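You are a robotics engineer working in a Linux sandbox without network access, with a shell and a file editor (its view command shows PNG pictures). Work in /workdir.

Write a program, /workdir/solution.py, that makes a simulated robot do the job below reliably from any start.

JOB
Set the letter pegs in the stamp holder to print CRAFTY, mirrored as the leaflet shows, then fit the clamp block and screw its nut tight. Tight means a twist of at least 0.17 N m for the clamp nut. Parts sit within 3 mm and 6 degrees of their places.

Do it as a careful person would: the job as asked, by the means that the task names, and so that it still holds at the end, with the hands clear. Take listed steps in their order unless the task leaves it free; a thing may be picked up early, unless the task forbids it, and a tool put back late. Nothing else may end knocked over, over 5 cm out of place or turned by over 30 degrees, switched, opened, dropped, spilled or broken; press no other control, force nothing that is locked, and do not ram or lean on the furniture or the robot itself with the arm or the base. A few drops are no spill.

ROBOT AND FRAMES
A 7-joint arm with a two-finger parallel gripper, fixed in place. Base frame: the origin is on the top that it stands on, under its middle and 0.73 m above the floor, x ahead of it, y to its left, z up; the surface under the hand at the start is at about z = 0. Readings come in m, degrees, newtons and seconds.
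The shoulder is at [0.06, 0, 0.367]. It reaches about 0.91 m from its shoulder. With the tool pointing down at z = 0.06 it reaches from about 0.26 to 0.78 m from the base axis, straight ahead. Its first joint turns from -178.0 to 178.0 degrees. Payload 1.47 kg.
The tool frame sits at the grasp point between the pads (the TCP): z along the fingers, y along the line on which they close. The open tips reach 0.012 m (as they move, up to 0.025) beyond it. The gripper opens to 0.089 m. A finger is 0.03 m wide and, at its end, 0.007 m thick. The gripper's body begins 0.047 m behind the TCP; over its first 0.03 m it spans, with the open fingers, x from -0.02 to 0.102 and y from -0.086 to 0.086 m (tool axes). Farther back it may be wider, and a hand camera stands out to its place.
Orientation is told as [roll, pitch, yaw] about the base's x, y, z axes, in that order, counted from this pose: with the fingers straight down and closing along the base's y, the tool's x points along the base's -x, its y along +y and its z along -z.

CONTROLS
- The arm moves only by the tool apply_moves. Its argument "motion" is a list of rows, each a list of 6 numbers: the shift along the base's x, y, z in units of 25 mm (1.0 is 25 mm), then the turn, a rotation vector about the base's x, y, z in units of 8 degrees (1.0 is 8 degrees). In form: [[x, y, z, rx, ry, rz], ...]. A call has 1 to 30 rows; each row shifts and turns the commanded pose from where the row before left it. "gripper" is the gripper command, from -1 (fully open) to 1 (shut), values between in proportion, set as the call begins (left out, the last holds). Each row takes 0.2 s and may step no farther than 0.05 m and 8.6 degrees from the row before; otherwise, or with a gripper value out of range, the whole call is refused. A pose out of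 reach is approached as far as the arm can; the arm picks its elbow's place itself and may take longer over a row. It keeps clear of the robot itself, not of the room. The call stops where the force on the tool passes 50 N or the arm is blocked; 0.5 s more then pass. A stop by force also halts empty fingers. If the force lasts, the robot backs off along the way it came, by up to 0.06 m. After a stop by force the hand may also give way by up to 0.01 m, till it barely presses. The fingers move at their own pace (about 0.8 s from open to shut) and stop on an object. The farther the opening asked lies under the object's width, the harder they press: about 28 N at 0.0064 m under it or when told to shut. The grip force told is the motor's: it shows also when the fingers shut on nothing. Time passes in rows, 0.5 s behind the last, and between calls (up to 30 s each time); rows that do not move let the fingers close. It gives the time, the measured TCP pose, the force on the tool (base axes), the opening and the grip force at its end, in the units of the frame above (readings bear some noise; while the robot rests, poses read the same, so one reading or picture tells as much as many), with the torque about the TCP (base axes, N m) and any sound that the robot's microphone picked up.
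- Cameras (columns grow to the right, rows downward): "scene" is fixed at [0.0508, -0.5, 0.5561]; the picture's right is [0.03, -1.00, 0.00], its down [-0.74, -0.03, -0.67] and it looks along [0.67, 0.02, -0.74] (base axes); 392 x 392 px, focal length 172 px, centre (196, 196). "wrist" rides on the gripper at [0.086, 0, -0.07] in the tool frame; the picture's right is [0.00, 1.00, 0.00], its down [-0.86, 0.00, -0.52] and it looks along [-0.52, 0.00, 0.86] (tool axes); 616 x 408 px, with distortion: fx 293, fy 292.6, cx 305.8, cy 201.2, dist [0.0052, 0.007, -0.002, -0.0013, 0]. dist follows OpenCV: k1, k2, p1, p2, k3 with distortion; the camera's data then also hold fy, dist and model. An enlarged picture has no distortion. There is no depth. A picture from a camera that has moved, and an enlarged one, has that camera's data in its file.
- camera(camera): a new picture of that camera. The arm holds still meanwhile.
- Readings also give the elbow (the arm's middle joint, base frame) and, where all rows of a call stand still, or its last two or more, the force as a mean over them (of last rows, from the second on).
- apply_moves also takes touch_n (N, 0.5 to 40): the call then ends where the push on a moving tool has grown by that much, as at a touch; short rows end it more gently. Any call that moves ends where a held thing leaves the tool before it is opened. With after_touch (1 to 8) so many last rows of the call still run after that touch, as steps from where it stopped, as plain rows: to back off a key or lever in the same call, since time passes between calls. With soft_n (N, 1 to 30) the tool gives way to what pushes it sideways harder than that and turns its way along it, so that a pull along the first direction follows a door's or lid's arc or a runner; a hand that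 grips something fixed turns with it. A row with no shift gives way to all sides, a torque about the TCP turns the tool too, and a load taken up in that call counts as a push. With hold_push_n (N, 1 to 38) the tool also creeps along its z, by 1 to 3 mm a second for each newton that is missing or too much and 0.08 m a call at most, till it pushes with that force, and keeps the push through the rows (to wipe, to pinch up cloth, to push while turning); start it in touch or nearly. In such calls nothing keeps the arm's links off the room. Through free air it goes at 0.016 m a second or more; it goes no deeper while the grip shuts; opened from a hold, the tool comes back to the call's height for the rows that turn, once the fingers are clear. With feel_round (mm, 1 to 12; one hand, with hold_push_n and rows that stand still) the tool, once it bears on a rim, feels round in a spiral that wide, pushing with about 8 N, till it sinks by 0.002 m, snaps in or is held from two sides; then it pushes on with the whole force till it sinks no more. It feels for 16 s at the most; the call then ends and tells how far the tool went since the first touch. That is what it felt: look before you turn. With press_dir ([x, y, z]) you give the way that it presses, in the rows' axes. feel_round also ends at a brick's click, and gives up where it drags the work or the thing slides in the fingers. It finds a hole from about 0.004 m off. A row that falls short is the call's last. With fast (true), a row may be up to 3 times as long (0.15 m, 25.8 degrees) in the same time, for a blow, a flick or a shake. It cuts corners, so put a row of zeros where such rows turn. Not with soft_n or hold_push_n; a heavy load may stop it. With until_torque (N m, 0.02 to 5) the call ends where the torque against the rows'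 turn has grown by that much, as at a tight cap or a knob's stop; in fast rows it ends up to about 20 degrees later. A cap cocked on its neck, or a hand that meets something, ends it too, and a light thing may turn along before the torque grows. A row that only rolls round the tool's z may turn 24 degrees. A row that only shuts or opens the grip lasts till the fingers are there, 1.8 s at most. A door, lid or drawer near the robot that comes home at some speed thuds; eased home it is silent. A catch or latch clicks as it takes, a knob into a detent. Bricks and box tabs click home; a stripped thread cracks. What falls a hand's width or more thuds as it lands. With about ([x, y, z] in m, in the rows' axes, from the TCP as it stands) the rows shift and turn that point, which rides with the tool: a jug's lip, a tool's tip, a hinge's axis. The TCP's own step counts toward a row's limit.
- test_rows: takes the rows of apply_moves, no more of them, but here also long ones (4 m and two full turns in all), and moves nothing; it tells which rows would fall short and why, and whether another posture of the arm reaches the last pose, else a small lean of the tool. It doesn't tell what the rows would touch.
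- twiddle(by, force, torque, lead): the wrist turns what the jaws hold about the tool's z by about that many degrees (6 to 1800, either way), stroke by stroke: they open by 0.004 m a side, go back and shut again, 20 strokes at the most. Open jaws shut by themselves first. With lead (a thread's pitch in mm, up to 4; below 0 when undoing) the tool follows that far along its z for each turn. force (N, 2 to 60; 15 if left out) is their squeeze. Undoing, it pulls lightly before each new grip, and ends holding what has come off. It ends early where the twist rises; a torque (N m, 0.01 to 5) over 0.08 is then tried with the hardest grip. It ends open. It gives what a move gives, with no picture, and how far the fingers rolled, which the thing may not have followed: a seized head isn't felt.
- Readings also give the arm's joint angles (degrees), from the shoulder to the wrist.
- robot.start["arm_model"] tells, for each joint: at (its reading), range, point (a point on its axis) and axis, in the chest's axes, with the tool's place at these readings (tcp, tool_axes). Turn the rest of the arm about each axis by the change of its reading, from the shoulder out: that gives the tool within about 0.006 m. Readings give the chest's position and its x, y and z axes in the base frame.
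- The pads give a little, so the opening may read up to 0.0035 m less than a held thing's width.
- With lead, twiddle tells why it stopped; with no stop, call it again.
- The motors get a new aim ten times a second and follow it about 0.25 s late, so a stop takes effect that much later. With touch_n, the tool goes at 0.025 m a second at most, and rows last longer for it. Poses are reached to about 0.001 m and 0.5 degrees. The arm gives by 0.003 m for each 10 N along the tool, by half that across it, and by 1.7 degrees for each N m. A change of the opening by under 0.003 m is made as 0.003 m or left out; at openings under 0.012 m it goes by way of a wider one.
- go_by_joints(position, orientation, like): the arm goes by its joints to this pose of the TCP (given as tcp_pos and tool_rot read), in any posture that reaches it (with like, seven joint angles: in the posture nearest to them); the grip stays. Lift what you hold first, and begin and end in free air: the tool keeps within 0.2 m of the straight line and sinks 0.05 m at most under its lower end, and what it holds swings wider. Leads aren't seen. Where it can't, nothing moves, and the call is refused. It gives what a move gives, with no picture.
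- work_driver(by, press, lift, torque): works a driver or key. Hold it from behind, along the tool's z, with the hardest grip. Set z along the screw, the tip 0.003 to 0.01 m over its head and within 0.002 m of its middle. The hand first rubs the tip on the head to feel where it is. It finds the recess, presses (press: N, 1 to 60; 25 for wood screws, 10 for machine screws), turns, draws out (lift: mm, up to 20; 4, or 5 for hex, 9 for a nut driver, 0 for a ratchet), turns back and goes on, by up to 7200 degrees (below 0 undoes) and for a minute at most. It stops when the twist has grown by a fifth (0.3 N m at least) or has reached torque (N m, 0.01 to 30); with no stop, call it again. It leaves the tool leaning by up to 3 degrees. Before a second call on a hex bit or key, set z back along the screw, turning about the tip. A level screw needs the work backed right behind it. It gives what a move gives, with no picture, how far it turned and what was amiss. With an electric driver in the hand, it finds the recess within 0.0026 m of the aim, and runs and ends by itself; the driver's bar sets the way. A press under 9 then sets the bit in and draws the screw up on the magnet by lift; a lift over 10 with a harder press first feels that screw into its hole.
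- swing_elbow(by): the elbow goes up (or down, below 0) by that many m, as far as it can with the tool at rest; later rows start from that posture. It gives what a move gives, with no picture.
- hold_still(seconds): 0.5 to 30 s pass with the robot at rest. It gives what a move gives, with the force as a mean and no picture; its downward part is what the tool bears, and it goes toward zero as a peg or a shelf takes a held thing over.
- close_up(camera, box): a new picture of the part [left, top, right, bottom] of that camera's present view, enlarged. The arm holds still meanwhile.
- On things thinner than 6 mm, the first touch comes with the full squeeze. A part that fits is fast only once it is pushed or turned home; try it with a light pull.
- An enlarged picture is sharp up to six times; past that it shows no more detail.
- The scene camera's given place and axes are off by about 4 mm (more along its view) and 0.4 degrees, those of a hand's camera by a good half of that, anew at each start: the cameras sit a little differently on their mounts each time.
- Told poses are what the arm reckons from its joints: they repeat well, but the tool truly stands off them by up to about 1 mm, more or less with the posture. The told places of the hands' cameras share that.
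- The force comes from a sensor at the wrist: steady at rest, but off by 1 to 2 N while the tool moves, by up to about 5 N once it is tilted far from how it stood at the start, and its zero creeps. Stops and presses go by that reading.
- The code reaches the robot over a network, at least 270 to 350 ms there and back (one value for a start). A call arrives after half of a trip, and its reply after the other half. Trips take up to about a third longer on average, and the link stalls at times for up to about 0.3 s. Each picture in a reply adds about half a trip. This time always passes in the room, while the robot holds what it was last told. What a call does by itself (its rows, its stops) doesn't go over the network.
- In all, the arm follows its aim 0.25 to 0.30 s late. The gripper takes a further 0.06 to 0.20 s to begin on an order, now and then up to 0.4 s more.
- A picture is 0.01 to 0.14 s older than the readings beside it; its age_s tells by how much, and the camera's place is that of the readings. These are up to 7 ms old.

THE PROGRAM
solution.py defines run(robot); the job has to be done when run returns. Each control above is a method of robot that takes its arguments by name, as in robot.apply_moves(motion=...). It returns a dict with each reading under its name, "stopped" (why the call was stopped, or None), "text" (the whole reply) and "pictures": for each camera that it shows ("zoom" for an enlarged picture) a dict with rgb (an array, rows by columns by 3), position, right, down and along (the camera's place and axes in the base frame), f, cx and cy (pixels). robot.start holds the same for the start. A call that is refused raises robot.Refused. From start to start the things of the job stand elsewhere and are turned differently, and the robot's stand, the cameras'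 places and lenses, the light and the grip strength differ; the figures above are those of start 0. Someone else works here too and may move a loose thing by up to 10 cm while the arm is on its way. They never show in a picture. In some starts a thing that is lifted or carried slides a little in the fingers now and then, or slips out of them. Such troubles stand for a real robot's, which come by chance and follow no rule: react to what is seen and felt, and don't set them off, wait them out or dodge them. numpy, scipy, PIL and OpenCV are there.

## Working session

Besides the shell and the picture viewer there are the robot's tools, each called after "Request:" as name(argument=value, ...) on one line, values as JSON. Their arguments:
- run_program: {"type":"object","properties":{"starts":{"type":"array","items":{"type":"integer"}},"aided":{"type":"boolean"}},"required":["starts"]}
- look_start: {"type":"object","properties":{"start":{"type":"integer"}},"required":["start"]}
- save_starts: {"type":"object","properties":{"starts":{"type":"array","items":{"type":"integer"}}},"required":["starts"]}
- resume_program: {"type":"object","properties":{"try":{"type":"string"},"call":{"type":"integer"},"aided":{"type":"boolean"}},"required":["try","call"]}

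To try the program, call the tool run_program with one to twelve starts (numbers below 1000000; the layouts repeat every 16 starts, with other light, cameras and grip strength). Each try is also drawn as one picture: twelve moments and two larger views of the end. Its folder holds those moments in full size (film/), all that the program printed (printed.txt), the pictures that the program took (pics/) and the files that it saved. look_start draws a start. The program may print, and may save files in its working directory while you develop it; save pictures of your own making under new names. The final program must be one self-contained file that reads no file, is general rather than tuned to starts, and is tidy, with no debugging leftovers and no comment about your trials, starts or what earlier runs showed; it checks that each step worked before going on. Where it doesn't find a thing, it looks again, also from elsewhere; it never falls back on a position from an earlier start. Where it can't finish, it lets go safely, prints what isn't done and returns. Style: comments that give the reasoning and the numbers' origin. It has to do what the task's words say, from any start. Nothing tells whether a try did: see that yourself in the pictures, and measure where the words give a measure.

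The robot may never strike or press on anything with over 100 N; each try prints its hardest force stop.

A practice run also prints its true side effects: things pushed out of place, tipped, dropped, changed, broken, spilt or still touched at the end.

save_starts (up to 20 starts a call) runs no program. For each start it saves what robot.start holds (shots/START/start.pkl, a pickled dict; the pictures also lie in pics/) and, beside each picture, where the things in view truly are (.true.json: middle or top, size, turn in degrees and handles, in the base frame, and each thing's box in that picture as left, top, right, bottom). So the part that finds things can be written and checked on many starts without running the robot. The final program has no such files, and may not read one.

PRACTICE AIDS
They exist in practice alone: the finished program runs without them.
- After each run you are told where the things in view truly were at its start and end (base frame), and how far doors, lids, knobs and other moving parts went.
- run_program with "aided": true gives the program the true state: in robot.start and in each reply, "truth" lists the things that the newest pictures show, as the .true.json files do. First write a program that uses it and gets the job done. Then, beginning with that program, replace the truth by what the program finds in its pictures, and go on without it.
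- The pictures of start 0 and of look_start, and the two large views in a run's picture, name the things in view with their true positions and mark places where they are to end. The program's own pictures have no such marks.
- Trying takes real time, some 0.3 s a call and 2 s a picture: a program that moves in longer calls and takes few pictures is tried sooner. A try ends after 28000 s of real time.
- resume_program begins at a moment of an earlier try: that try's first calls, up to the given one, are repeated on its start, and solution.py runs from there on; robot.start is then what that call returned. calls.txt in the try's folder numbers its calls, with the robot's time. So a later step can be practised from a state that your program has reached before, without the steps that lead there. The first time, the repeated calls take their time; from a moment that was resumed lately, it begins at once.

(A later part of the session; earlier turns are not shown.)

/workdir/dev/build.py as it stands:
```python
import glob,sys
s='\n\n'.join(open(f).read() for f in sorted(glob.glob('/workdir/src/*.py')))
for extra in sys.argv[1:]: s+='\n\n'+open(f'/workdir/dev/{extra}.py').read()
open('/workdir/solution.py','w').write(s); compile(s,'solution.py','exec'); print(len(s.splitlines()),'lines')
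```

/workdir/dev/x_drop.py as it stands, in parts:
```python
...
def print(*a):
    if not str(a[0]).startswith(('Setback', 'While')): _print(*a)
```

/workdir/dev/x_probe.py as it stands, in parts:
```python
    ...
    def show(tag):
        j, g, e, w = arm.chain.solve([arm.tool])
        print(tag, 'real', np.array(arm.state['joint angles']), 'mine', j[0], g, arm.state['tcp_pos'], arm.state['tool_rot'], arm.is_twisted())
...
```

Request:
run_program(starts=[101,102,103,104,105,106])

```text
start 101: the program ran to its end; ended at 562 s after 225 calls; force stops 0; side effects: none; picture: runs/044_start101/film.png
truly, at the start (base frame, m): red letter peg middle [0.382, -0.652, 0.024], turned -150.0 degrees; white letter peg middle [0.352, -0.507, 0.024], turned -151.0 degrees; orange letter peg middle [0.219, -0.325, 0.024], turned -121.0 degrees; blue letter peg middle [0.375, -0.303, 0.024], turned -56.0 degrees; yellow letter peg middle [0.389, -0.531, 0.024], turned -59.0 degrees; green letter peg middle [0.366, -0.264, 0.024], turned -56.0 degrees; clamp block middle [0.299, -0.133, 0.016], turned 83.0 degrees; clamp nut middle [0.188, -0.45, 0.012], turned 178.0 degrees; purple letter peg middle [0.35, -0.175, 0.024], turned 0.0 degrees; stamp holder middle [0.28, -0.405, 0.033], turned -90.0 degrees; stamp project board middle [0.28, -0.405, 0.007], turned -90.0 degrees; stamp leaflet middle [0.567, -0.363, 0.133], turned -93.0 degrees; pink letter peg middle [0.21, -0.545, 0.024], turned -90.0 degrees
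truly, at the end (base frame, m): red letter peg middle [0.281, -0.336, 0.046], turned -90.0 degrees; white letter peg middle [0.281, -0.352, 0.046], turned -90.0 degrees; orange letter peg middle [0.281, -0.368, 0.046], turned -90.0 degrees; blue letter peg middle [0.28, -0.384, 0.046], turned -90.0 degrees; yellow letter peg middle [0.28, -0.4, 0.046], turned -90.0 degrees; green letter peg middle [0.281, -0.415, 0.046], turned -90.0 degrees; clamp block middle [0.28, -0.451, 0.038], turned -90.0 degrees; clamp nut middle [0.28, -0.464, 0.054], turned -66.0 degrees; stamp holder middle [0.28, -0.404, 0.033], turned -90.0 degrees; stamp project board middle [0.28, -0.405, 0.007], turned -90.0 degrees; pink letter peg middle [0.21, -0.545, 0.024], turned -90.0 degrees; purple letter peg middle [0.35, -0.175, 0.024], turned 0.0 degrees; stamp leaflet middle [0.567, -0.363, 0.133], turned -93.0 degrees
The stamp is set and its nut is tight.
t 561 cpu 24 calls 225

start 102: the program ran to its end; ended at 574 s after 223 calls; force stops 0; side effects: none; picture: runs/044_start102/film.png
truly, at the start (base frame, m): red letter peg middle [0.48, -0.653, 0.018], turned 167.0 degrees; white letter peg middle [0.355, -0.134, 0.024], turned -129.0 degrees; orange letter peg middle [0.428, -0.401, 0.024], turned 34.0 degrees; blue letter peg middle [0.393, -0.241, 0.024], turned 51.0 degrees; yellow letter peg middle [0.261, -0.32, 0.024], turned 39.0 degrees; green letter peg middle [0.411, -0.46, 0.024], turned -151.0 degrees; clamp block middle [0.342, -0.194, 0.016], turned -122.0 degrees; clamp nut middle [0.206, -0.345, 0.012], turned 10.0 degrees; pink letter peg middle [0.26, -0.495, 0.024], turned -90.0 degrees; stamp holder middle [0.33, -0.355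, 0.033], turned -90.0 degrees; stamp project board middle [0.33, -0.355, 0.007], turned -90.0 degrees; purple letter peg middle [0.4, -0.125, 0.024], turned 0.0 degrees
truly, at the end (base frame, m): red letter peg middle [0.329, -0.288, 0.046], turned -90.0 degrees; white letter peg middle [0.329, -0.304, 0.046], turned -90.0 degrees; orange letter peg middle [0.329, -0.319, 0.046], turned -90.0 degrees; blue letter peg middle [0.329, -0.335, 0.046], turned -90.0 degrees; yellow letter peg middle [0.329, -0.351, 0.046], turned -90.0 degrees; green letter peg middle [0.329, -0.367, 0.046], turned -90.0 degrees; clamp block middle [0.329, -0.402, 0.038], turned -90.0 degrees; clamp nut middle [0.329, -0.416, 0.054], turned 121.0 degrees; stamp holder middle [0.329, -0.356, 0.033], turned -90.0 degrees; stamp project board middle [0.33, -0.355, 0.007], turned -90.0 degrees; pink letter peg middle [0.26, -0.495, 0.024], turned -90.0 degrees; purple letter peg middle [0.4, -0.125, 0.024], turned 0.0 degrees; stamp leaflet middle [0.593, -0.353, 0.133], turned -90.0 degrees
The stamp is set and its nut is tight.
t 573 cpu 26 calls 223

start 103: the program ran to its end; ended at 736 s after 288 calls; force stops 0; side effects: none; picture: runs/044_start103/film.png
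truly, at the start (base frame, m): red letter peg middle [0.373, 0.293, 0.024], turned 69.0 degrees; orange letter peg middle [0.562, 0.445, 0.018], turned 20.0 degrees; blue letter peg middle [0.089, 0.446, 0.024], turned 165.0 degrees; yellow letter peg middle [0.443, 0.205, 0.024], turned -110.0 degrees; green letter peg middle [0.359, 0.394, 0.024], turned 109.0 degrees; clamp block middle [0.384, 0.183, 0.014], turned 113.0 degrees; clamp nut middle [0.203, 0.464, 0.01], turned -170.0 degrees; pink letter peg middle [0.345, 0.26, 0.024], turned 0.0 degrees; stamp holder middle [0.205, 0.33, 0.033], turned 0.0 degrees; sample on an easel middle [0.577, 0.61, 0.119], turned -12.0 degrees; stamp project board middle [0.205, 0.33, 0.007], turned 0.0 degrees; stamp leaflet middle [0.213, 0.602, 0.133], turned 2.0 degrees
truly, at the end (base frame, m): red letter peg middle [0.137, 0.329, 0.046], turned 0.0 degrees; white letter peg middle [0.152, 0.329, 0.046], turned 0.0 degrees; orange letter peg middle [0.168, 0.329, 0.046], turned 0.0 degrees; blue letter peg middle [0.184, 0.329, 0.046], turned 0.0 degrees; yellow letter peg middle [0.2, 0.329, 0.046], turned 0.0 degrees; green letter peg middle [0.216, 0.329, 0.046], turned 0.0 degrees; clamp block middle [0.251, 0.329, 0.038], turned 0.0 degrees; clamp nut middle [0.265, 0.329, 0.054], turned -113.0 degrees; stamp holder middle [0.205, 0.329, 0.033], turned 0.0 degrees; stamp project board middle [0.205, 0.33, 0.007], turned 0.0 degrees; pink letter peg middle [0.345, 0.26, 0.024], turned 0.0 degrees; stamp leaflet middle [0.213, 0.602, 0.133], turned 2.0 degrees; purple letter peg middle [-0.025, 0.4, 0.024], turned 90.0 degrees
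The stamp is set and its nut is tight.
t 735 cpu 67 calls 288

start 104: the program ran to its end; ended at 599 s after 234 calls; force stops 0; side effects: none; picture: runs/044_start104/film.png
truly, at the start (base frame, m): red letter peg middle [0.106, -0.57, 0.018], turned 41.0 degrees; white letter peg middle [0.289, -0.08, 0.024], turned -32.0 degrees; orange letter peg middle [0.18, -0.357, 0.024], turned -4.0 degrees; blue letter peg middle [0.408, -0.343, 0.024], turned -117.0 degrees; yellow letter peg middle [0.348, -0.412, 0.024], turned 34.0 degrees; green letter peg middle [0.13, -0.315, 0.008], turned -46.0 degrees; clamp block middle [0.305, -0.18, 0.016], turned 105.0 degrees; clamp nut middle [0.279, -0.664, 0.006], turned 23.0 degrees; stamp leaflet middle [0.55, -0.232, 0.133], turned -92.0 degrees; stamp holder middle [0.28, -0.305, 0.033], turned -90.0 degrees; stamp project board middle [0.28, -0.305, 0.007], turned -90.0 degrees; pink letter peg middle [0.21, -0.445, 0.024], turned -90.0 degrees; purple letter peg middle [0.35, -0.075, 0.024], turned 0.0 degrees
truly, at the end (base frame, m): red letter peg middle [0.28, -0.237, 0.046], turned -90.0 degrees; white letter peg middle [0.28, -0.253, 0.046], turned -90.0 degrees; orange letter peg middle [0.28, -0.268, 0.046], turned -90.0 degrees; blue letter peg middle [0.279, -0.284, 0.046], turned -90.0 degrees; yellow letter peg middle [0.279, -0.3, 0.046], turned -90.0 degrees; green letter peg middle [0.279, -0.316, 0.046], turned -90.0 degrees; clamp block middle [0.279, -0.351, 0.038], turned -90.0 degrees; clamp nut middle [0.28, -0.365, 0.054], turned 132.0 degrees; stamp holder middle [0.28, -0.305, 0.033], turned -90.0 degrees; stamp project board middle [0.28, -0.305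, 0.007], turned -90.0 degrees; pink letter peg middle [0.21, -0.445, 0.024], turned -90.0 degrees; stamp leaflet middle [0.55, -0.232, 0.133], turned -92.0 degrees; purple letter peg middle [0.35, -0.075, 0.024], turned 0.0 degrees; sample on an easel middle [0.56, -0.677, 0.119], turned -102.0 degrees
The stamp is set and its nut is tight.
t 599 cpu 26 calls 234

start 105: the program ran to its end; ended at 600 s after 236 calls; force stops 0; side effects: none; picture: runs/044_start105/film.png
truly, at the start (base frame, m): red letter peg middle [0.458, -0.545, 0.024], turned 78.0 degrees; white letter peg middle [0.422, -0.33, 0.024], turned 35.0 degrees; orange letter peg middle [0.21, -0.572, 0.024], turned 61.0 degrees; blue letter peg middle [0.427, -0.391, 0.024], turned -4.0 degrees; yellow letter peg middle [0.444, -0.272, 0.024], turned 99.0 degrees; green letter peg middle [0.283, -0.15, 0.024], turned 160.0 degrees; clamp block middle [0.438, -0.196, 0.016], turned -25.0 degrees; clamp nut middle [0.337, -0.481, 0.012], turned 53.0 degrees; stamp holder middle [0.33, -0.305, 0.033], turned -90.0 degrees; stamp leaflet middle [0.586, -0.305, 0.133], turned -91.0 degrees; stamp project board middle [0.33, -0.305, 0.007], turned -90.0 degrees; pink letter peg middle [0.26, -0.445, 0.024], turned -90.0 degrees; purple letter peg middle [0.4, -0.075, 0.024], turned 0.0 degrees
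truly, at the end (base frame, m): red letter peg middle [0.33, -0.236, 0.046], turned -90.0 degrees; white letter peg middle [0.329, -0.252, 0.046], turned -90.0 degrees; orange letter peg middle [0.329, -0.268, 0.046], turned -90.0 degrees; blue letter peg middle [0.329, -0.284, 0.046], turned -90.0 degrees; yellow letter peg middle [0.329, -0.3, 0.046], turned -90.0 degrees; green letter peg middle [0.33, -0.316, 0.046], turned -90.0 degrees; clamp block middle [0.329, -0.351, 0.038], turned -90.0 degrees; clamp nut middle [0.33, -0.365, 0.054], turned 177.0 degrees; stamp holder middle [0.33, -0.305, 0.033], turned -90.0 degrees; stamp project board middle [0.33, -0.305, 0.007], turned -90.0 degrees; stamp leaflet middle [0.586, -0.305, 0.133], turned -91.0 degrees; pink letter peg middle [0.26, -0.445, 0.024], turned -90.0 degrees; purple letter peg middle [0.4, -0.075, 0.024], turned 0.0 degrees; sample on an easel middle [0.61, -0.677, 0.119], turned -102.0 degrees
The stamp is set and its nut is tight.
t 599 cpu 28 calls 236

start 106: the program ran to its end; ended at 658 s after 247 calls; force stops 0; side effects: none; picture: runs/044_start106/film.png
truly, at the start (base frame, m): red letter peg middle [0.382, -0.244, 0.024], turned 116.0 degrees; white letter peg middle [0.441, -0.325, 0.024], turned 63.0 degrees; orange letter peg middle [0.372, -0.503, 0.024], turned 93.0 degrees; blue letter peg middle [0.263, -0.168, 0.024], turned -172.0 degrees; yellow letter peg middle [0.293, -0.674, 0.018], turned 47.0 degrees; green letter peg middle [0.276, -0.3, 0.024], turned 70.0 degrees; clamp block middle [0.306, -0.143, 0.016], turned -84.0 degrees; clamp nut middle [0.295, -0.589, 0.012], turned 178.0 degrees; pink letter peg middle [0.26,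 -0.445, 0.024], turned -90.0 degrees; stamp holder middle [0.33, -0.305, 0.033], turned -90.0 degrees; stamp project board middle [0.33, -0.305, 0.007], turned -90.0 degrees
truly, at the end (base frame, m): red letter peg middle [0.331, -0.236, 0.046], turned -90.0 degrees; white letter peg middle [0.331, -0.252, 0.046], turned -90.0 degrees; orange letter peg middle [0.331, -0.268, 0.046], turned -90.0 degrees; blue letter peg middle [0.331, -0.284, 0.046], turned -90.0 degrees; yellow letter peg middle [0.33, -0.299, 0.046], turned -90.0 degrees; green letter peg middle [0.33, -0.315, 0.046], turned -90.0 degrees; clamp block middle [0.33, -0.351, 0.038], turned -90.0 degrees; clamp nut middle [0.33, -0.364, 0.054], turned -61.0 degrees; purple letter peg middle [0.4, -0.075, 0.024], turned 0.0 degrees; stamp holder middle [0.33, -0.304, 0.033], turned -90.0 degrees; stamp project board middle [0.33, -0.305, 0.007], turned -90.0 degrees; stamp leaflet middle [0.618, -0.232, 0.133], turned -89.0 degrees; pink letter peg middle [0.26, -0.445, 0.024], turned -90.0 degrees
Setback: the fingers have missed clamp block.
The stamp is set and its nut is tight.
t 657 cpu 25 calls 247
```

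```bash
cd /workdir; grep -n "clamp block\|missed\|gripper': 1.0" runs/044_start106/log.txt | cut -c1-170 | tail -22; ls runs/044_start106; cat dev/pv.py | head -30
```

```text
150: 251.2 #143  come_over clamp block
152: 256.9 #147    = clamp block 1.01 at [-161.8  -24.8   16. ] 
155: 263.7 #150  . apply_moves {'gripper': 1.0} z0.0443 w0.0000 F [0.16, -0.31, 0.14] q7 -120  
156: 263.7 #150  !! the fingers have missed clamp block
158: 268.6 #153 search clamp block
179: 276.8 #160 pick clamp block
180: 276.8 #160  come_over clamp block
181: 276.8 #160   examine clamp block
182: 291.5 #169    ~ askew x3 clamp block 0.97 [ 96.  97.   0. 150. 100.] at [-172.1   27.3   16.8] 
184: 303.8 #174    = clamp block 1.01 at [-172.    27.4   16. ] 
187: 310.9 #177  . apply_moves {'gripper': 1.0} z0.0443 w0.0200 F [0.08, -0.32, 0.28] q7 -100  
189: 314.8 #178 fit_block clamp block
190: 314.8 #178  line_up clamp block
196: 327.1 #187 is_seated clamp block
207: 354.8 #204  . apply_moves {'gripper': 1.0} z0.0350 w0.0247 F [-0.09, -0.11, 0.21] q7 100  
217: 371.6 #213   . apply_moves {'gripper': 1.0} z0.0780 w0.0247 F [-0.02, -0.16, 0.2] q7 4  
220: 416.9 #217   . apply_moves {'gripper': 1.0} z0.0781 w0.0247 F [-0.17, -0.57, 0.2] q7 144  
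223: 470.3 #221   . apply_moves {'gripper': 1.0} z0.0781 w0.0247 F [-0.09, -0.42, 0.27] q7 141  
226: 524.1 #225   . apply_moves {'gripper': 1.0} z0.0776 w0.0247 F [-0.08, -0.38, 0.28] q7 140  
229: 587.8 #229   . apply_moves {'gripper': 1.0} z0.0775 w0.0244 F [0.04, -0.19, 0.39] q7 28  
232: 605.9 #233   . apply_moves {'gripper': 1.0} z0.0772 w0.0244 F [-0.02, -0.18, 0.28] q7 60  
253: 649.0 #239  is_seated clamp block
calls.txt
film
film.png
log.txt
pics
printed.txt
solution.py
spy.pkl
# pv.py RUN cols span call [call...]: crops of the fits recorded by the spy, with the fitted edges
exec(open('/workdir/dev/load.py').read())
import json
from PIL import Image
def load_run(r):
    d=glob.glob(f'/workdir/runs/{r}*')[0]; S=pickle.load(open(d+'/spy.pkl','rb')); fs=sorted(glob.glob(d+'/pics/*zoom.png'),key=lambda f:int(f.split('/')[-1].split('_')[0]))
    S['files']=fs[-len(S['shots']):]; return S
def shot(S,i,blinds=()):
    return Picture(dict(S['shots'][i],rgb=np.array(Image.open(S['files'][i]).convert('RGB'))),S['mount'],S['gains'],blinds)
def shots_upto(S,n,k): 
    i=max(i for i,s in enumerate(S['shots']) if s['n']<=n); return list(range(i-k+1,i+1))
def by_name(n): return next(k for k in KINDS if k.name==n)
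class Fake: pass
if __name__=='__main__' and len(sys.argv)>4:
    S=load_run(sys.argv[1]); ims=[]
    for n in map(int,sys.argv[4:]):
        for st in S['state']:
            if st[1]==n:
                for i in shots_upto(S,n,len(st[3]) if st[0]=='askew' else 1):
                    s=Fake(); s.kind=by_name(st[2]); s.frame=st[-1]; ims.append(crop(shot(S,i),s,260,[f'{n} {st[0]}'],float(sys.argv[3])))
    sheet(ims,int(sys.argv[2]))
```

```bash
cd /workdir && sed -n 148,190p runs/044_start106/log.txt | cut -c1-150 | grep -v "askew x1"; sed -n 144,156p runs/044_start106/calls.txt | cut -c1-200; python - <<'EOF'
import glob,pickle
from PIL import Image
S=pickle.load(open('/workdir/runs/044_start106/spy.pkl','rb'))
fs=sorted(glob.glob('/workdir/runs/044_start106/pics/*zoom.png'),key=lambda f:int(f.split('/')[-1].split('_')[0]))[-len(S['shots']):]
ims=[Image.open(f).convert('RGB').resize((462,306)) for f,s in zip(fs,S['shots']) if 146<=s['n']<=160]
print([s['n'] for s in S['shots'] if 146<=s['n']<=160])
W=Image.new('RGB',(462*len(ims),306))
for i,m in enumerate(ims): W.paste(m,(462*i,0))
W.save('/workdir/pics/show.png')
EOF
```

```text
 251.2 #143   = True [-1.   0.4  0. ] 
 251.2 #143 pick clamp block
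 251.2 #143  come_over clamp block
 256.9 #147   note
 256.9 #147    = clamp block 1.01 at [-161.8  -24.8   16. ] 
 256.9 #147   = fitting w 20 hold [ 5.  0. 28.] pitch 0
 262.2 #149  . apply_moves {'touch_n': 5} z0.0442 w0.0341 F [0.2, -0.35, 0.11] q7 -120  
 263.7 #150  . apply_moves {'gripper': 1.0} z0.0443 w0.0000 F [0.16, -0.31, 0.14] q7 -120  
 263.7 #150  !! the fingers have missed clamp block
 263.7 #150 recover
 268.6 #153 search clamp block
 272.5 #157  note
 272.5 #157 review
 276.8 #160  is_seated peg Y
 276.8 #160   ~ seated 0.97 [98. 95.  0. 50. 69.]
 276.8 #160   = True [-0.   0.3  0. ] 
 276.8 #160  is_seated peg T
 276.8 #160   ~ seated 0.99 [ 98. 100.   3.  50.  74.]
 276.8 #160   = True [-0.4 -0.   0. ] 
 276.8 #160  is_seated peg F
 276.8 #160   ~ seated 0.92 [95. 84.  5. 50. 84.]
 276.8 #160   = True [-1.   0.4  0. ] 
 276.8 #160  is_seated peg A
 276.8 #160   ~ seated 0.95 [92. 99.  0. 50. 93.]
 276.8 #160   = True [-1.   0.3  0. ] 
 276.8 #160  is_seated peg R
 276.8 #160   ~ seated 0.88 [96. 76. 21. 50. 99.]
 276.8 #160   = True [-1.3  0.4  0. ] 
 276.8 #160  is_seated peg C
 276.8 #160   ~ seated 0.96 [96. 94.  0. 50. 98.]
 276.8 #160   = True [-1.3  0.3  0. ] 
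 276.8 #160 pick clamp block
 276.8 #160  come_over clamp block
 276.8 #160   examine clamp block
 291.5 #169    ~ askew x3 clamp block 0.97 [ 96.  97.   0. 150. 100.] at [-172.1   27.3   16.8] 
 303.8 #174   note
 303.8 #174    = clamp block 1.01 at [-172.    27.4   16. ] 
 303.8 #174   = fitting w 20 hold [12.  0. 28.] pitch 0
 309.5 #176  . apply_moves {'touch_n': 5} z0.0442 w0.0348 F [0.05, -0.34, 0.18] q7 -100  
 310.9 #177  . apply_moves {'gripper': 1.0} z0.0443 w0.0200 F [0.08, -0.32, 0.28] q7 -100  
 314.8 #178  . apply_moves {'touch_n': 12} z0.1112 w0.0200 F [0.13, -0.31, -0.04] q7 -118  
 314.8 #178 fit_block clamp block
 314.8 #178  line_up clamp block
144 252.2 s test_rows
145 255.8 s apply_moves
146 256.9 s apply_moves
147 257.1 s close_up
148 258.9 s apply_moves
149 262.2 s apply_moves
150 263.7 s apply_moves
151 264.9 s apply_moves
152 266.3 s apply_moves
153 268.6 s apply_moves
154 268.9 s test_rows
155 272.5 s apply_moves
156 272.8 s close_up
[147, 156, 157, 160]
```

View /workdir/pics/show.png

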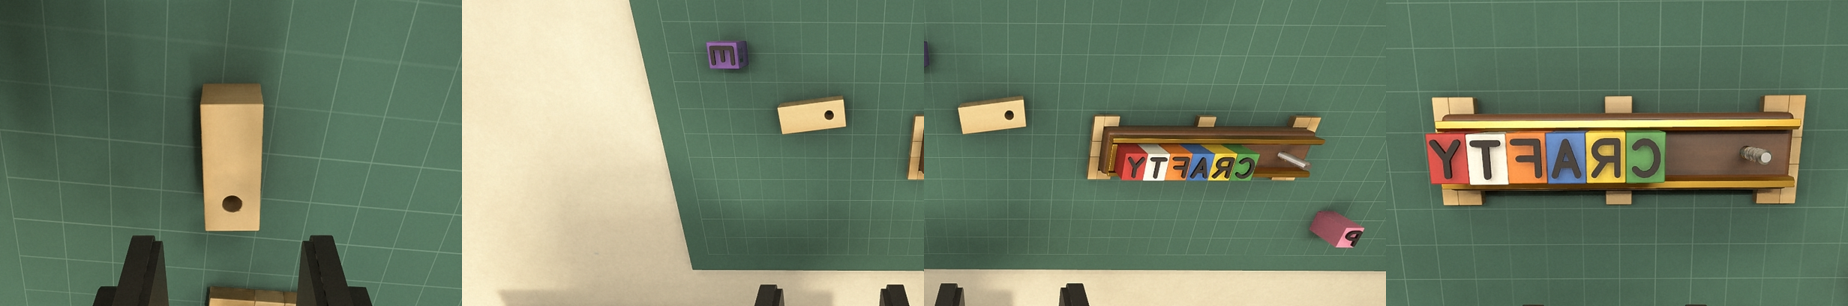

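```bash
cd /workdir && python dev/build.py && cp solution.py backup/solution_clean_$(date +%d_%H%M).py && md5sum solution.py
```

```text
2084 lines
5be16de0128ffb5bad1c14cd66256d16  solution.py
```

Request:
run_program(starts=[107,108,109,110,111,112,113,114,115,116,117,118])

```text
start 107: the program ran to its end; ended at 636 s after 255 calls; force stops 0; side effects: none; picture: runs/045_start107/film.png
truly, at the start (base frame, m): red letter peg middle [0.358, -0.605, 0.024], turned 124.0 degrees; white letter peg middle [0.266, -0.275, 0.024], turned -78.0 degrees; orange letter peg middle [0.44, -0.453, 0.024], turned 33.0 degrees; blue letter peg middle [0.359, -0.015, 0.008], turned 143.0 degrees; yellow letter peg middle [0.421, -0.573, 0.024], turned -37.0 degrees; green letter peg middle [0.354, -0.167, 0.024], turned 16.0 degrees; clamp block middle [0.233, -0.538, 0.016], turned 36.0 degrees; clamp nut middle [0.298, -0.663, 0.007], turned -158.0 degrees; stamp holder middle [0.33, -0.355, 0.033], turned -90.0 degrees; purple letter peg middle [0.4, -0.125, 0.024], turned 0.0 degrees; stamp leaflet middle [0.582, -0.309, 0.133], turned -88.0 degrees; stamp project board middle [0.33, -0.355, 0.007], turned -90.0 degrees; pink letter peg middle [0.26, -0.495, 0.024], turned -90.0 degrees
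truly, at the end (base frame, m): red letter peg middle [0.329, -0.286, 0.046], turned -90.0 degrees; white letter peg middle [0.329, -0.302, 0.046], turned -90.0 degrees; orange letter peg middle [0.329, -0.318, 0.046], turned -90.0 degrees; blue letter peg middle [0.329, -0.334, 0.046], turned -90.0 degrees; yellow letter peg middle [0.329, -0.35, 0.046], turned -90.0 degrees; green letter peg middle [0.329, -0.366, 0.046], turned -90.0 degrees; clamp block middle [0.329, -0.401, 0.038], turned -90.0 degrees; clamp nut middle [0.33, -0.415, 0.054], turned -52.0 degrees; stamp holder middle [0.33, -0.355, 0.033], turned -90.0 degrees; stamp project board middle [0.33, -0.355, 0.007], turned -90.0 degrees; pink letter peg middle [0.26, -0.495, 0.024], turned -90.0 degrees; purple letter peg middle [0.4, -0.125, 0.024], turned 0.0 degrees; stamp leaflet middle [0.582, -0.309, 0.133], turned -88.0 degrees
The stamp is set and its nut is tight.

start 108: the program ran to its end; ended at 1082 s after 495 calls; force stops 0; side effects: none; picture: runs/045_start108/film.png
truly, at the start (base frame, m): red letter peg middle [0.187, -0.661, 0.024], turned 55.0 degrees; white letter peg middle [0.145, -0.487, 0.024], turned 27.0 degrees; orange letter peg middle [0.321, -0.225, 0.024], turned -70.0 degrees; blue letter peg middle [0.141, -0.373, 0.024], turned -124.0 degrees; yellow letter peg middle [0.298, -0.74, 0.008], turned 75.0 degrees; green letter peg middle [0.387, -0.292, 0.008], turned 6.0 degrees; clamp block middle [0.278, -0.366, 0.016], turned 105.0 degrees; clamp nut middle [0.32, -0.495, 0.012], turned 13.0 degrees; pink letter peg middle [0.16, -0.545, 0.024], turned -90.0 degrees; stamp holder middle [0.23, -0.405, 0.033], turned -90.0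 degrees; stamp project board middle [0.23, -0.405, 0.007], turned -90.0 degrees
truly, at the end (base frame, m): red letter peg middle [0.23, -0.337, 0.046], turned -91.0 degrees; white letter peg middle [0.23, -0.353, 0.046], turned -91.0 degrees; orange letter peg middle [0.23, -0.369, 0.046], turned -90.0 degrees; blue letter peg middle [0.23, -0.385, 0.046], turned -90.0 degrees; yellow letter peg middle [0.23, -0.4, 0.046], turned -90.0 degrees; green letter peg middle [0.229, -0.416, 0.046], turned -90.0 degrees; clamp block middle [0.229, -0.452, 0.038], turned -90.0 degrees; clamp nut middle [0.23, -0.465, 0.054], turned -8.0 degrees; purple letter peg middle [0.3, -0.175, 0.024], turned 0.0 degrees; stamp leaflet middle [0.509, -0.407, 0.133], turned -94.0 degrees; stamp holder middle [0.23, -0.405, 0.033], turned -90.0 degrees; stamp project board middle [0.23, -0.405, 0.007], turned -90.0 degrees
Setback: peg Y is not in the fingers.
Setback: peg R is not in the fingers.
Setback: clamp nut is not in the fingers.
Setback: clamp nut is not in the fingers.
The stamp is set and its nut is tight.

start 109: the program ran to its end; ended at 626 s after 252 calls; force stops 0; side effects: none; picture: runs/045_start109/film.png
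truly, at the start (base frame, m): red letter peg middle [0.179, -0.487, 0.018], turned 160.0 degrees; white letter peg middle [0.368, -0.435, 0.024], turned 128.0 degrees; orange letter peg middle [0.071, -0.3, 0.01], turned 93.0 degrees; blue letter peg middle [0.338, -0.243, 0.024], turned -144.0 degrees; yellow letter peg middle [0.506, -0.388, 0.024], turned -102.0 degrees; green letter peg middle [0.462, -0.229, 0.024], turned 133.0 degrees; clamp block middle [0.521, -0.162, 0.01], turned 27.0 degrees; clamp nut middle [0.23, -0.4, 0.012], turned -106.0 degrees; stamp holder middle [0.395, -0.33, 0.033], turned -180.0 degrees; stamp project board middle [0.395, -0.33, 0.007], turned -180.0 degrees; pink letter peg middle [0.255, -0.26, 0.024], turned -180.0 degrees
truly, at the end (base frame, m): red letter peg middle [0.463, -0.329, 0.046], turned -180.0 degrees; white letter peg middle [0.447, -0.329, 0.046], turned -180.0 degrees; orange letter peg middle [0.432, -0.329, 0.046], turned -180.0 degrees; blue letter peg middle [0.416, -0.329, 0.046], turned -180.0 degrees; yellow letter peg middle [0.4, -0.329, 0.046], turned -180.0 degrees; green letter peg middle [0.384, -0.33, 0.046], turned -180.0 degrees; clamp block middle [0.348, -0.33, 0.038], turned -180.0 degrees; clamp nut middle [0.335, -0.33, 0.054], turned -170.0 degrees; stamp holder middle [0.395, -0.33, 0.033], turned -180.0 degrees; stamp project board middle [0.395, -0.33, 0.007], turned 180.0 degrees; pink letter peg middle [0.255, -0.26, 0.024], turned 180.0 degrees; purple letter peg middle [0.625, -0.4, 0.024], turned -90.0 degrees; stamp leaflet middle [0.418, -0.605, 0.133], turned -179.0 degrees
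The stamp is set and its nut is tight.

start 110: the program ran to its end; ended at 662 s after 267 calls; force stops 0; side effects: none; picture: runs/045_start110/film.png
truly, at the start (base frame, m): red letter peg middle [0.672, 0.373, 0.018], turned -36.0 degrees; white letter peg middle [0.122, 0.428, 0.024], turned -115.0 degrees; orange letter peg middle [0.405, 0.391, 0.024], turned 159.0 degrees; blue letter peg middle [-0.025, 0.274, 0.008], turned -160.0 degrees; yellow letter peg middle [0.333, 0.43, 0.024], turned 112.0 degrees; green letter peg middle [0.301, 0.231, 0.024], turned -35.0 degrees; clamp block middle [0.543, 0.267, 0.016], turned 96.0 degrees; clamp nut middle [0.341, 0.486, 0.006], turned 82.0 degrees; pink letter peg middle [0.445, 0.26, 0.024], turned 0.0 degrees; stamp holder middle [0.305, 0.33, 0.033], turned 0.0 degrees; stamp project board middle [0.305, 0.33, 0.007], turned 0.0 degrees; stamp leaflet middle [0.252, 0.613, 0.133], turned 0.0 degrees; sample on an easel middle [0.677, 0.61, 0.119], turned -12.0 degrees
truly, at the end (base frame, m): red letter peg middle [0.236, 0.33, 0.046], turned 0.0 degrees; white letter peg middle [0.252, 0.33, 0.046], turned 0.0 degrees; orange letter peg middle [0.268, 0.33, 0.046], turned 0.0 degrees; blue letter peg middle [0.284, 0.33, 0.046], turned 0.0 degrees; yellow letter peg middle [0.3, 0.33, 0.046], turned 0.0 degrees; green letter peg middle [0.316, 0.33, 0.046], turned 0.0 degrees; clamp block middle [0.351, 0.33, 0.038], turned 0.0 degrees; clamp nut middle [0.364, 0.331, 0.054], turned -166.0 degrees; stamp holder middle [0.304, 0.33, 0.033], turned 0.0 degrees; stamp project board middle [0.305, 0.33, 0.007], turned 0.0 degrees; pink letter peg middle [0.445,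 0.26, 0.024], turned 0.0 degrees; purple letter peg middle [0.075, 0.4, 0.024], turned 90.0 degrees; stamp leaflet middle [0.252, 0.613, 0.133], turned 0.0 degrees
The stamp is set and its nut is tight.

start 111: the program ran to its end; ended at 620 s after 248 calls; force stops 0; side effects: none; picture: runs/045_start111/film.png
truly, at the start (base frame, m): red letter peg middle [0.437, -0.545, 0.018], turned -95.0 degrees; white letter peg middle [0.322, -0.195, 0.024], turned 41.0 degrees; orange letter peg middle [0.215, -0.193, 0.024], turned 11.0 degrees; blue letter peg middle [0.232, -0.05, 0.024], turned 101.0 degrees; yellow letter peg middle [0.125, -0.281, 0.018], turned 131.0 degrees; green letter peg middle [0.386, -0.349, 0.024], turned -144.0 degrees; clamp block middle [0.176, -0.446, 0.016], turned -91.0 degrees; clamp nut middle [0.235, -0.674, 0.006], turned -171.0 degrees; pink letter peg middle [0.21, -0.445, 0.024], turned -90.0 degrees; stamp holder middle [0.28, -0.305, 0.033], turned -90.0 degrees; stamp project board middle [0.28, -0.305, 0.007], turned -90.0 degrees; stamp leaflet middle [0.562, -0.296, 0.133], turned -89.0 degrees; purple letter peg middle [0.35, -0.075, 0.024], turned 0.0 degrees
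truly, at the end (base frame, m): red letter peg middle [0.28, -0.238, 0.046], turned -91.0 degrees; white letter peg middle [0.28, -0.253, 0.046], turned -90.0 degrees; orange letter peg middle [0.28, -0.269, 0.046], turned -91.0 degrees; blue letter peg middle [0.28, -0.285, 0.046], turned -90.0 degrees; yellow letter peg middle [0.28, -0.301, 0.046], turned -90.0 degrees; green letter peg middle [0.28, -0.317, 0.046], turned -90.0 degrees; clamp block middle [0.28, -0.351, 0.038], turned -90.0 degrees; clamp nut middle [0.28, -0.364, 0.054], turned 20.0 degrees; stamp holder middle [0.28, -0.304, 0.033], turned -90.0 degrees; stamp project board middle [0.28, -0.305, 0.007], turned -90.0 degrees; pink letter peg middle [0.21, -0.445, 0.024], turned -90.0 degrees; purple letter peg middle [0.35, -0.075, 0.024], turned 0.0 degrees; stamp leaflet middle [0.562, -0.296, 0.133], turned -89.0 degrees
The stamp is set and its nut is tight.

start 112: the program ran to its end; ended at 555 s after 211 calls; force stops 0; side effects: none; picture: runs/045_start112/film.png
truly, at the start (base frame, m): red letter peg middle [0.423, -0.393, 0.024], turned 19.0 degrees; white letter peg middle [0.474, -0.45, 0.018], turned 168.0 degrees; blue letter peg middle [0.286, -0.466, 0.024], turned -115.0 degrees; green letter peg middle [0.27, -0.211, 0.024], turned -82.0 degrees; clamp block middle [0.266, -0.299, 0.016], turned -130.0 degrees; clamp nut middle [0.155, -0.642, 0.006], turned -39.0 degrees; purple letter peg middle [0.4, -0.225, 0.024], turned 0.0 degrees; stamp holder middle [0.33, -0.455, 0.033], turned -90.0 degrees; stamp leaflet middle [0.624, -0.459, 0.133], turned -90.0 degrees; stamp project board middle [0.33, -0.455, 0.007], turned -90.0 degrees
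truly, at the end (base frame, m): red letter peg middle [0.331, -0.386, 0.046], turned -90.0 degrees; white letter peg middle [0.331, -0.402, 0.046], turned -90.0 degrees; orange letter peg middle [0.331, -0.418, 0.046], turned -90.0 degrees; blue letter peg middle [0.331, -0.434, 0.046], turned -90.0 degrees; yellow letter peg middle [0.331, -0.45, 0.046], turned -91.0 degrees; green letter peg middle [0.33, -0.466, 0.046], turned -91.0 degrees; clamp block middle [0.33, -0.502, 0.038], turned -91.0 degrees; clamp nut middle [0.33, -0.514, 0.054], turned -170.0 degrees; stamp holder middle [0.33, -0.454, 0.033], turned -90.0 degrees; stamp project board middle [0.33, -0.455, 0.007], turned -90.0 degrees; pink letter peg middle [0.26, -0.595, 0.024], turned -90.0 degrees; stamp leaflet middle [0.624, -0.459, 0.133], turned -90.0 degrees; purple letter peg middle [0.4, -0.225, 0.024], turned 0.0 degrees; sample on an easel middle [0.61, -0.827, 0.119], turned -102.0 degrees
The stamp is set and its nut is tight.

start 113: the program ran to its end; ended at 918 s after 341 calls; force stops 0; side effects: none; picture: runs/045_start113/film.png
truly, at the start (base frame, m): red letter peg middle [0.293, -0.673, 0.01], turned -180.0 degrees; white letter peg middle [0.157, -0.491, 0.024], turned 155.0 degrees; orange letter peg middle [0.352, -0.602, 0.024], turned -128.0 degrees; blue letter peg middle [0.282, -0.069, 0.024], turned -34.0 degrees; yellow letter peg middle [0.204, -0.237, 0.024], turned -16.0 degrees; green letter peg middle [0.388, -0.179, 0.024], turned 149.0 degrees; clamp block middle [0.195, -0.55, 0.016], turned 34.0 degrees; clamp nut middle [0.337, -0.672, 0.006], turned 24.0 degrees; stamp leaflet middle [0.544, -0.327, 0.133], turned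 -87.0 degrees; purple letter peg middle [0.35, -0.125, 0.024], turned 0.0 degrees; stamp holder middle [0.28, -0.355, 0.033], turned -90.0 degrees; stamp project board middle [0.28, -0.355, 0.007], turned -90.0 degrees; pink letter peg middle [0.21, -0.495, 0.024], turned -90.0 degrees
truly, at the end (base frame, m): red letter peg middle [0.28, -0.286, 0.046], turned -90.0 degrees; white letter peg middle [0.28, -0.302, 0.046], turned -90.0 degrees; orange letter peg middle [0.28, -0.318, 0.046], turned -90.0 degrees; blue letter peg middle [0.28, -0.334, 0.046], turned -90.0 degrees; yellow letter peg middle [0.28, -0.35, 0.046], turned -90.0 degrees; green letter peg middle [0.28, -0.365, 0.046], turned -90.0 degrees; clamp block middle [0.28, -0.401, 0.038], turned -90.0 degrees; clamp nut middle [0.28, -0.414, 0.054], turned -121.0 degrees; pink letter peg middle [0.21, -0.495, 0.024], turned -90.0 degrees; stamp holder middle [0.28, -0.354, 0.033], turned -90.0 degrees; stamp project board middle [0.28, -0.355, 0.007], turned -90.0 degrees; stamp leaflet middle [0.544, -0.327, 0.133], turned -87.0 degrees; sample on an easel middle [0.56, -0.727, 0.119], turned -102.0 degrees; purple letter peg middle [0.35, -0.125, 0.024], turned 0.0 degrees
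Setback: clamp block is not in the fingers.
The stamp is set and its nut is tight.

start 114: the program ran to its end; ended at 940 s after 362 calls; force stops 0; side effects: none; picture: runs/045_start114/film.png
truly, at the start (base frame, m): red letter peg middle [0.122, -0.558, 0.024], turned 54.0 degrees; white letter peg middle [0.198, -0.162, 0.024], turned 171.0 degrees; orange letter peg middle [0.328, -0.481, 0.024], turned -20.0 degrees; blue letter peg middle [0.188, -0.325, 0.024], turned -22.0 degrees; yellow letter peg middle [0.35, -0.614, 0.024], turned -36.0 degrees; green letter peg middle [0.285, -0.5, 0.024], turned 143.0 degrees; clamp block middle [0.385, -0.301, 0.01], turned -85.0 degrees; clamp nut middle [0.15, -0.385, 0.012], turned 139.0 degrees; stamp holder middle [0.23, -0.405, 0.033], turned -90.0 degrees; stamp project board middle [0.23, -0.405, 0.007], turned -90.0 degrees; pink letter peg middle [0.16, -0.545, 0.024], turned -90.0 degrees; stamp leaflet middle [0.496, -0.332, 0.133], turned -91.0 degrees; purple letter peg middle [0.3, -0.175, 0.024], turned 0.0 degrees
truly, at the end (base frame, m): red letter peg middle [0.231, -0.336, 0.046], turned -90.0 degrees; white letter peg middle [0.231, -0.352, 0.046], turned -90.0 degrees; orange letter peg middle [0.231, -0.368, 0.046], turned -90.0 degrees; blue letter peg middle [0.231, -0.384, 0.046], turned -90.0 degrees; yellow letter peg middle [0.231, -0.4, 0.046], turned -90.0 degrees; green letter peg middle [0.231, -0.416, 0.046], turned -90.0 degrees; clamp block middle [0.231, -0.451, 0.038], turned -90.0 degrees; clamp nut middle [0.231, -0.464, 0.054], turned -118.0 degrees; stamp holder middle [0.231, -0.404, 0.033], turned -90.0 degrees; stamp project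 board middle [0.23, -0.405, 0.007], turned -90.0 degrees; pink letter peg middle [0.16, -0.545, 0.024], turned -90.0 degrees; stamp leaflet middle [0.496, -0.332, 0.133], turned -91.0 degrees; purple letter peg middle [0.3, -0.175, 0.024], turned 0.0 degrees; sample on an easel middle [0.51, -0.777, 0.119], turned -102.0 degrees
The stamp is set and its nut is tight.

start 115: the program ran to its end; ended at 790 s after 308 calls; force stops 0; side effects: none; picture: runs/045_start115/film.png
truly, at the start (base frame, m): red letter peg middle [0.747, -0.062, 0.018], turned -26.0 degrees; white letter peg middle [0.431, 0.042, 0.024], turned 1.0 degrees; orange letter peg middle [0.669, -0.154, 0.024], turned 134.0 degrees; blue letter peg middle [0.625, 0.073, 0.01], turned -70.0 degrees; green letter peg middle [0.432, -0.103, 0.024], turned -115.0 degrees; clamp block middle [0.71, -0.14, 0.016], turned -36.0 degrees; clamp nut middle [0.571, 0.032, 0.012], turned 62.0 degrees; purple letter peg middle [0.407, 0.159, 0.024], turned 45.0 degrees; stamp holder middle [0.52, -0.053, 0.033], turned -45.0 degrees; stamp project board middle [0.52, -0.053, 0.007], turned -45.0 degrees; stamp leaflet middle [0.718, 0.145, 0.133], turned -45.0 degrees; pink letter peg middle [0.569, -0.202, 0.024], turned -45.0 degrees
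truly, at the end (base frame, m): red letter peg middle [0.472, -0.005, 0.046], turned -45.0 degrees; white letter peg middle [0.483, -0.016, 0.046], turned -45.0 degrees; orange letter peg middle [0.494, -0.028, 0.046], turned -45.0 degrees; blue letter peg middle [0.505, -0.039, 0.046], turned -45.0 degrees; yellow letter peg middle [0.516, -0.05, 0.046], turned -45.0 degrees; green letter peg middle [0.528, -0.062, 0.046], turned -45.0 degrees; clamp block middle [0.552, -0.087, 0.038], turned -45.0 degrees; purple letter peg middle [0.407, 0.159, 0.024], turned 45.0 degrees; stamp leaflet middle [0.718, 0.145, 0.133], turned -45.0 degrees; stamp holder middle [0.52, -0.053, 0.033], turned -45.0 degrees; stamp project board middle [0.52, -0.053, 0.007], turned -45.0 degrees
Setback: the fingers have missed clamp block.
The stamp is set and its nut is tight.

start 116: the program ran to its end; ended at 875 s after 377 calls; force stops 0; side effects: none; picture: runs/045_start116/film.png
truly, at the start (base frame, m): red letter peg middle [0.446, -0.448, 0.018], turned -4.0 degrees; orange letter peg middle [0.107, -0.29, 0.018], turned -81.0 degrees; blue letter peg middle [0.39, -0.073, 0.024], turned 59.0 degrees; yellow letter peg middle [0.123, -0.58, 0.008], turned 74.0 degrees; green letter peg middle [0.298, -0.466, 0.024], turned -172.0 degrees; clamp block middle [0.249, -0.093, 0.016], turned 6.0 degrees; clamp nut middle [0.266, -0.582, 0.012], turned -172.0 degrees; pink letter peg middle [0.21, -0.445, 0.024], turned -90.0 degrees; stamp holder middle [0.28, -0.305, 0.033], turned -90.0 degrees; stamp project board middle [0.28, -0.305, 0.007], turned -90.0 degrees
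truly, at the end (base frame, m): red letter peg middle [0.279, -0.237, 0.046], turned -90.0 degrees; white letter peg middle [0.279, -0.254, 0.046], turned -90.0 degrees; orange letter peg middle [0.279, -0.27, 0.046], turned -91.0 degrees; blue letter peg middle [0.279, -0.286, 0.046], turned -90.0 degrees; yellow letter peg middle [0.279, -0.302, 0.046], turned -90.0 degrees; green letter peg middle [0.279, -0.318, 0.046], turned -90.0 degrees; clamp block middle [0.28, -0.352, 0.038], turned -89.0 degrees; clamp nut middle [0.28, -0.365, 0.054], turned 35.0 degrees; purple letter peg middle [0.35, -0.075, 0.024], turned 0.0 degrees; stamp holder middle [0.28, -0.305, 0.033], turned -90.0 degrees; stamp project board middle [0.28, -0.305, 0.007], turned -90.0 degrees; stamp leaflet middle [0.572, -0.333, 0.133], turned -91.0 degrees
Setback: the way was cut short (stopped in row 13: the held thing left the tool; the commanded pose is now the measured one).
While freeing the hand: peg Y is not in the fingers.
Setback: peg F is not in the fingers.
The stamp is set and its nut is tight.

start 117: the program ran to its end; ended at 569 s after 228 calls; force stops 0; side effects: none; picture: runs/045_start117/film.png
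truly, at the start (base frame, m): red letter peg middle [0.382, -0.652, 0.024], turned -150.0 degrees; white letter peg middle [0.352, -0.507, 0.024], turned -151.0 degrees; orange letter peg middle [0.219, -0.325, 0.024], turned -121.0 degrees; blue letter peg middle [0.375, -0.303, 0.024], turned -56.0 degrees; yellow letter peg middle [0.389, -0.531, 0.024], turned -59.0 degrees; green letter peg middle [0.366, -0.264, 0.024], turned -56.0 degrees; clamp block middle [0.299, -0.133, 0.016], turned 83.0 degrees; clamp nut middle [0.188, -0.45, 0.012], turned 178.0 degrees; stamp leaflet middle [0.567, -0.363, 0.133], turned -93.0 degrees; stamp holder middle [0.28, -0.405, 0.033], turned -90.0 degrees; purple letter peg middle [0.35, -0.175, 0.024], turned 0.0 degrees; stamp project board middle [0.28, -0.405, 0.007], turned -90.0 degrees; pink letter peg middle [0.21, -0.545, 0.024], turned -90.0 degrees
truly, at the end (base frame, m): red letter peg middle [0.28, -0.336, 0.046], turned -90.0 degrees; white letter peg middle [0.28, -0.352, 0.046], turned -90.0 degrees; orange letter peg middle [0.28, -0.368, 0.046], turned -90.0 degrees; blue letter peg middle [0.28, -0.384, 0.046], turned -90.0 degrees; yellow letter peg middle [0.28, -0.4, 0.046], turned -90.0 degrees; green letter peg middle [0.28, -0.415, 0.046], turned -90.0 degrees; clamp block middle [0.28, -0.451, 0.038], turned -90.0 degrees; clamp nut middle [0.28, -0.464, 0.054], turned -71.0 degrees; stamp holder middle [0.28, -0.404, 0.033], turned -90.0 degrees; stamp project board middle [0.28, -0.405, 0.007], turned -90.0 degrees; pink letter peg middle [0.21, -0.545, 0.024], turned -90.0 degrees; stamp leaflet middle [0.567, -0.363, 0.133], turned -93.0 degrees; purple letter peg middle [0.35, -0.175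, 0.024], turned 0.0 degrees; sample on an easel middle [0.56, -0.777, 0.119], turned -102.0 degrees
The stamp is set and its nut is tight.

start 118: the program ran to its end; ended at 598 s after 249 calls; force stops 0; side effects: none; picture: runs/045_start118/film.png
truly, at the start (base frame, m): red letter peg middle [0.48, -0.653, 0.018], turned 167.0 degrees; white letter peg middle [0.355, -0.134, 0.024], turned -129.0 degrees; orange letter peg middle [0.428, -0.401, 0.024], turned 34.0 degrees; blue letter peg middle [0.393, -0.241, 0.024], turned 51.0 degrees; yellow letter peg middle [0.261, -0.32, 0.024], turned 39.0 degrees; green letter peg middle [0.411, -0.46, 0.024], turned -151.0 degrees; clamp block middle [0.342, -0.194, 0.016], turned -122.0 degrees; clamp nut middle [0.206, -0.345, 0.012], turned 10.0 degrees; stamp holder middle [0.33, -0.355, 0.033], turned -90.0 degrees; stamp project board middle [0.33, -0.355, 0.007], turned -90.0 degrees; pink letter peg middle [0.26, -0.495, 0.024], turned -90.0 degrees; stamp leaflet middle [0.593, -0.353, 0.133], turned -90.0 degrees; purple letter peg middle [0.4, -0.125, 0.024], turned 0.0 degrees
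truly, at the end (base frame, m): red letter peg middle [0.33, -0.286, 0.046], turned -90.0 degrees; white letter peg middle [0.33, -0.302, 0.046], turned -90.0 degrees; orange letter peg middle [0.33, -0.318, 0.046], turned -90.0 degrees; blue letter peg middle [0.33, -0.334, 0.046], turned -90.0 degrees; yellow letter peg middle [0.33, -0.35, 0.046], turned -90.0 degrees; green letter peg middle [0.33, -0.366, 0.046], turned -90.0 degrees; clamp block middle [0.329, -0.401, 0.038], turned -90.0 degrees; clamp nut middle [0.33, -0.415, 0.054], turned 124.0 degrees; purple letter peg middle [0.4, -0.125, 0.024], turned 0.0 degrees; stamp holder middle [0.33, -0.355, 0.033], turned -90.0 degrees; stamp project board middle [0.33, -0.355, 0.007], turned -90.0 degrees; stamp leaflet middle [0.593, -0.353, 0.133], turned -90.0 degrees; pink letter peg middle [0.26, -0.495, 0.024], turned -90.0 degrees
Setback: peg Y is not in the fingers.
The stamp is set and its nut is tight.
```

```bash
cd /workdir; python - <<'EOF'
import glob
from PIL import Image, ImageDraw
W=Image.new('RGB',(400*4,265*3))
for r,n in enumerate((108,115,116)):
    fs=sorted(glob.glob(f'/workdir/runs/045_start{n}/pics/*zoom.png'),key=lambda f:int(f.split('/')[-1].split('_')[0]))
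    for c,f in enumerate([fs[-5],fs[-4],fs[-3],fs[-2]]):
        m=Image.open(f).convert('RGB').resize((400,265)); ImageDraw.Draw(m).text((4,4),f'{n} '+f.split('/')[-1],fill='yellow'); W.paste(m,(400*c,265*r))
W.save('/workdir/pics/show.png')
EOF
for n in 107 108 109 110 111 112 113 114 115 116 117 118; do echo -n "$n: "; grep -c twiddle runs/045_start$n/calls.txt; done | tr '\n' ' '; grep twiddle runs/045_start115/calls.txt; grep twiddle runs/044_start101/log.txt | cut -c1-260
```

```text
107: 5 108: 5 109: 5 110: 5 111: 5 112: 5 113: 6 114: 5 115: 5 116: 5 117: 5 118: 5 278 592.4 s twiddle
282 646.5 s twiddle
286 700.5 s twiddle
290 753.1 s twiddle
294 773.1 s twiddle
 402.3 #204   . twiddle {'by': 720, 'lead': 1.0, 'torque': 0.25} z0.0737 w0.0377 F [0.04, -0.22, -0.14] q7 144  {'fingers rolled': 720.0, 'strokes': 5}
 455.6 #208   . twiddle {'by': 720, 'lead': 1.0, 'torque': 0.25} z0.0756 w0.0381 F [0.14, 0.27, -0.49] q7 142  {'fingers rolled': 720.0, 'strokes': 5}
 508.8 #212   . twiddle {'by': 720, 'lead': 1.0, 'torque': 0.25} z0.0744 w0.0381 F [0.22, 0.37, 0.0] q7 140  {'fingers rolled': 720.0, 'strokes': 5}
 534.1 #216   . twiddle {'by': 720, 'lead': 1.0, 'torque': 0.25} z0.0776 w0.0377 F [0.17, 0.32, -0.42] q7 4 the twist at the wrist rose to the torque asked fo {'fingers rolled': 17.0, 'strokes': 2}
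 554.2 #220   . twiddle {'by': 720, 'lead': 1.0, 'torque': 0.25} z0.0758 w0.0377 F [0.3, 0.44, -0.25] q7 3 the twist at the wrist rose to the torque asked fo {'fingers rolled': 58.0, 'strokes': 2}
```

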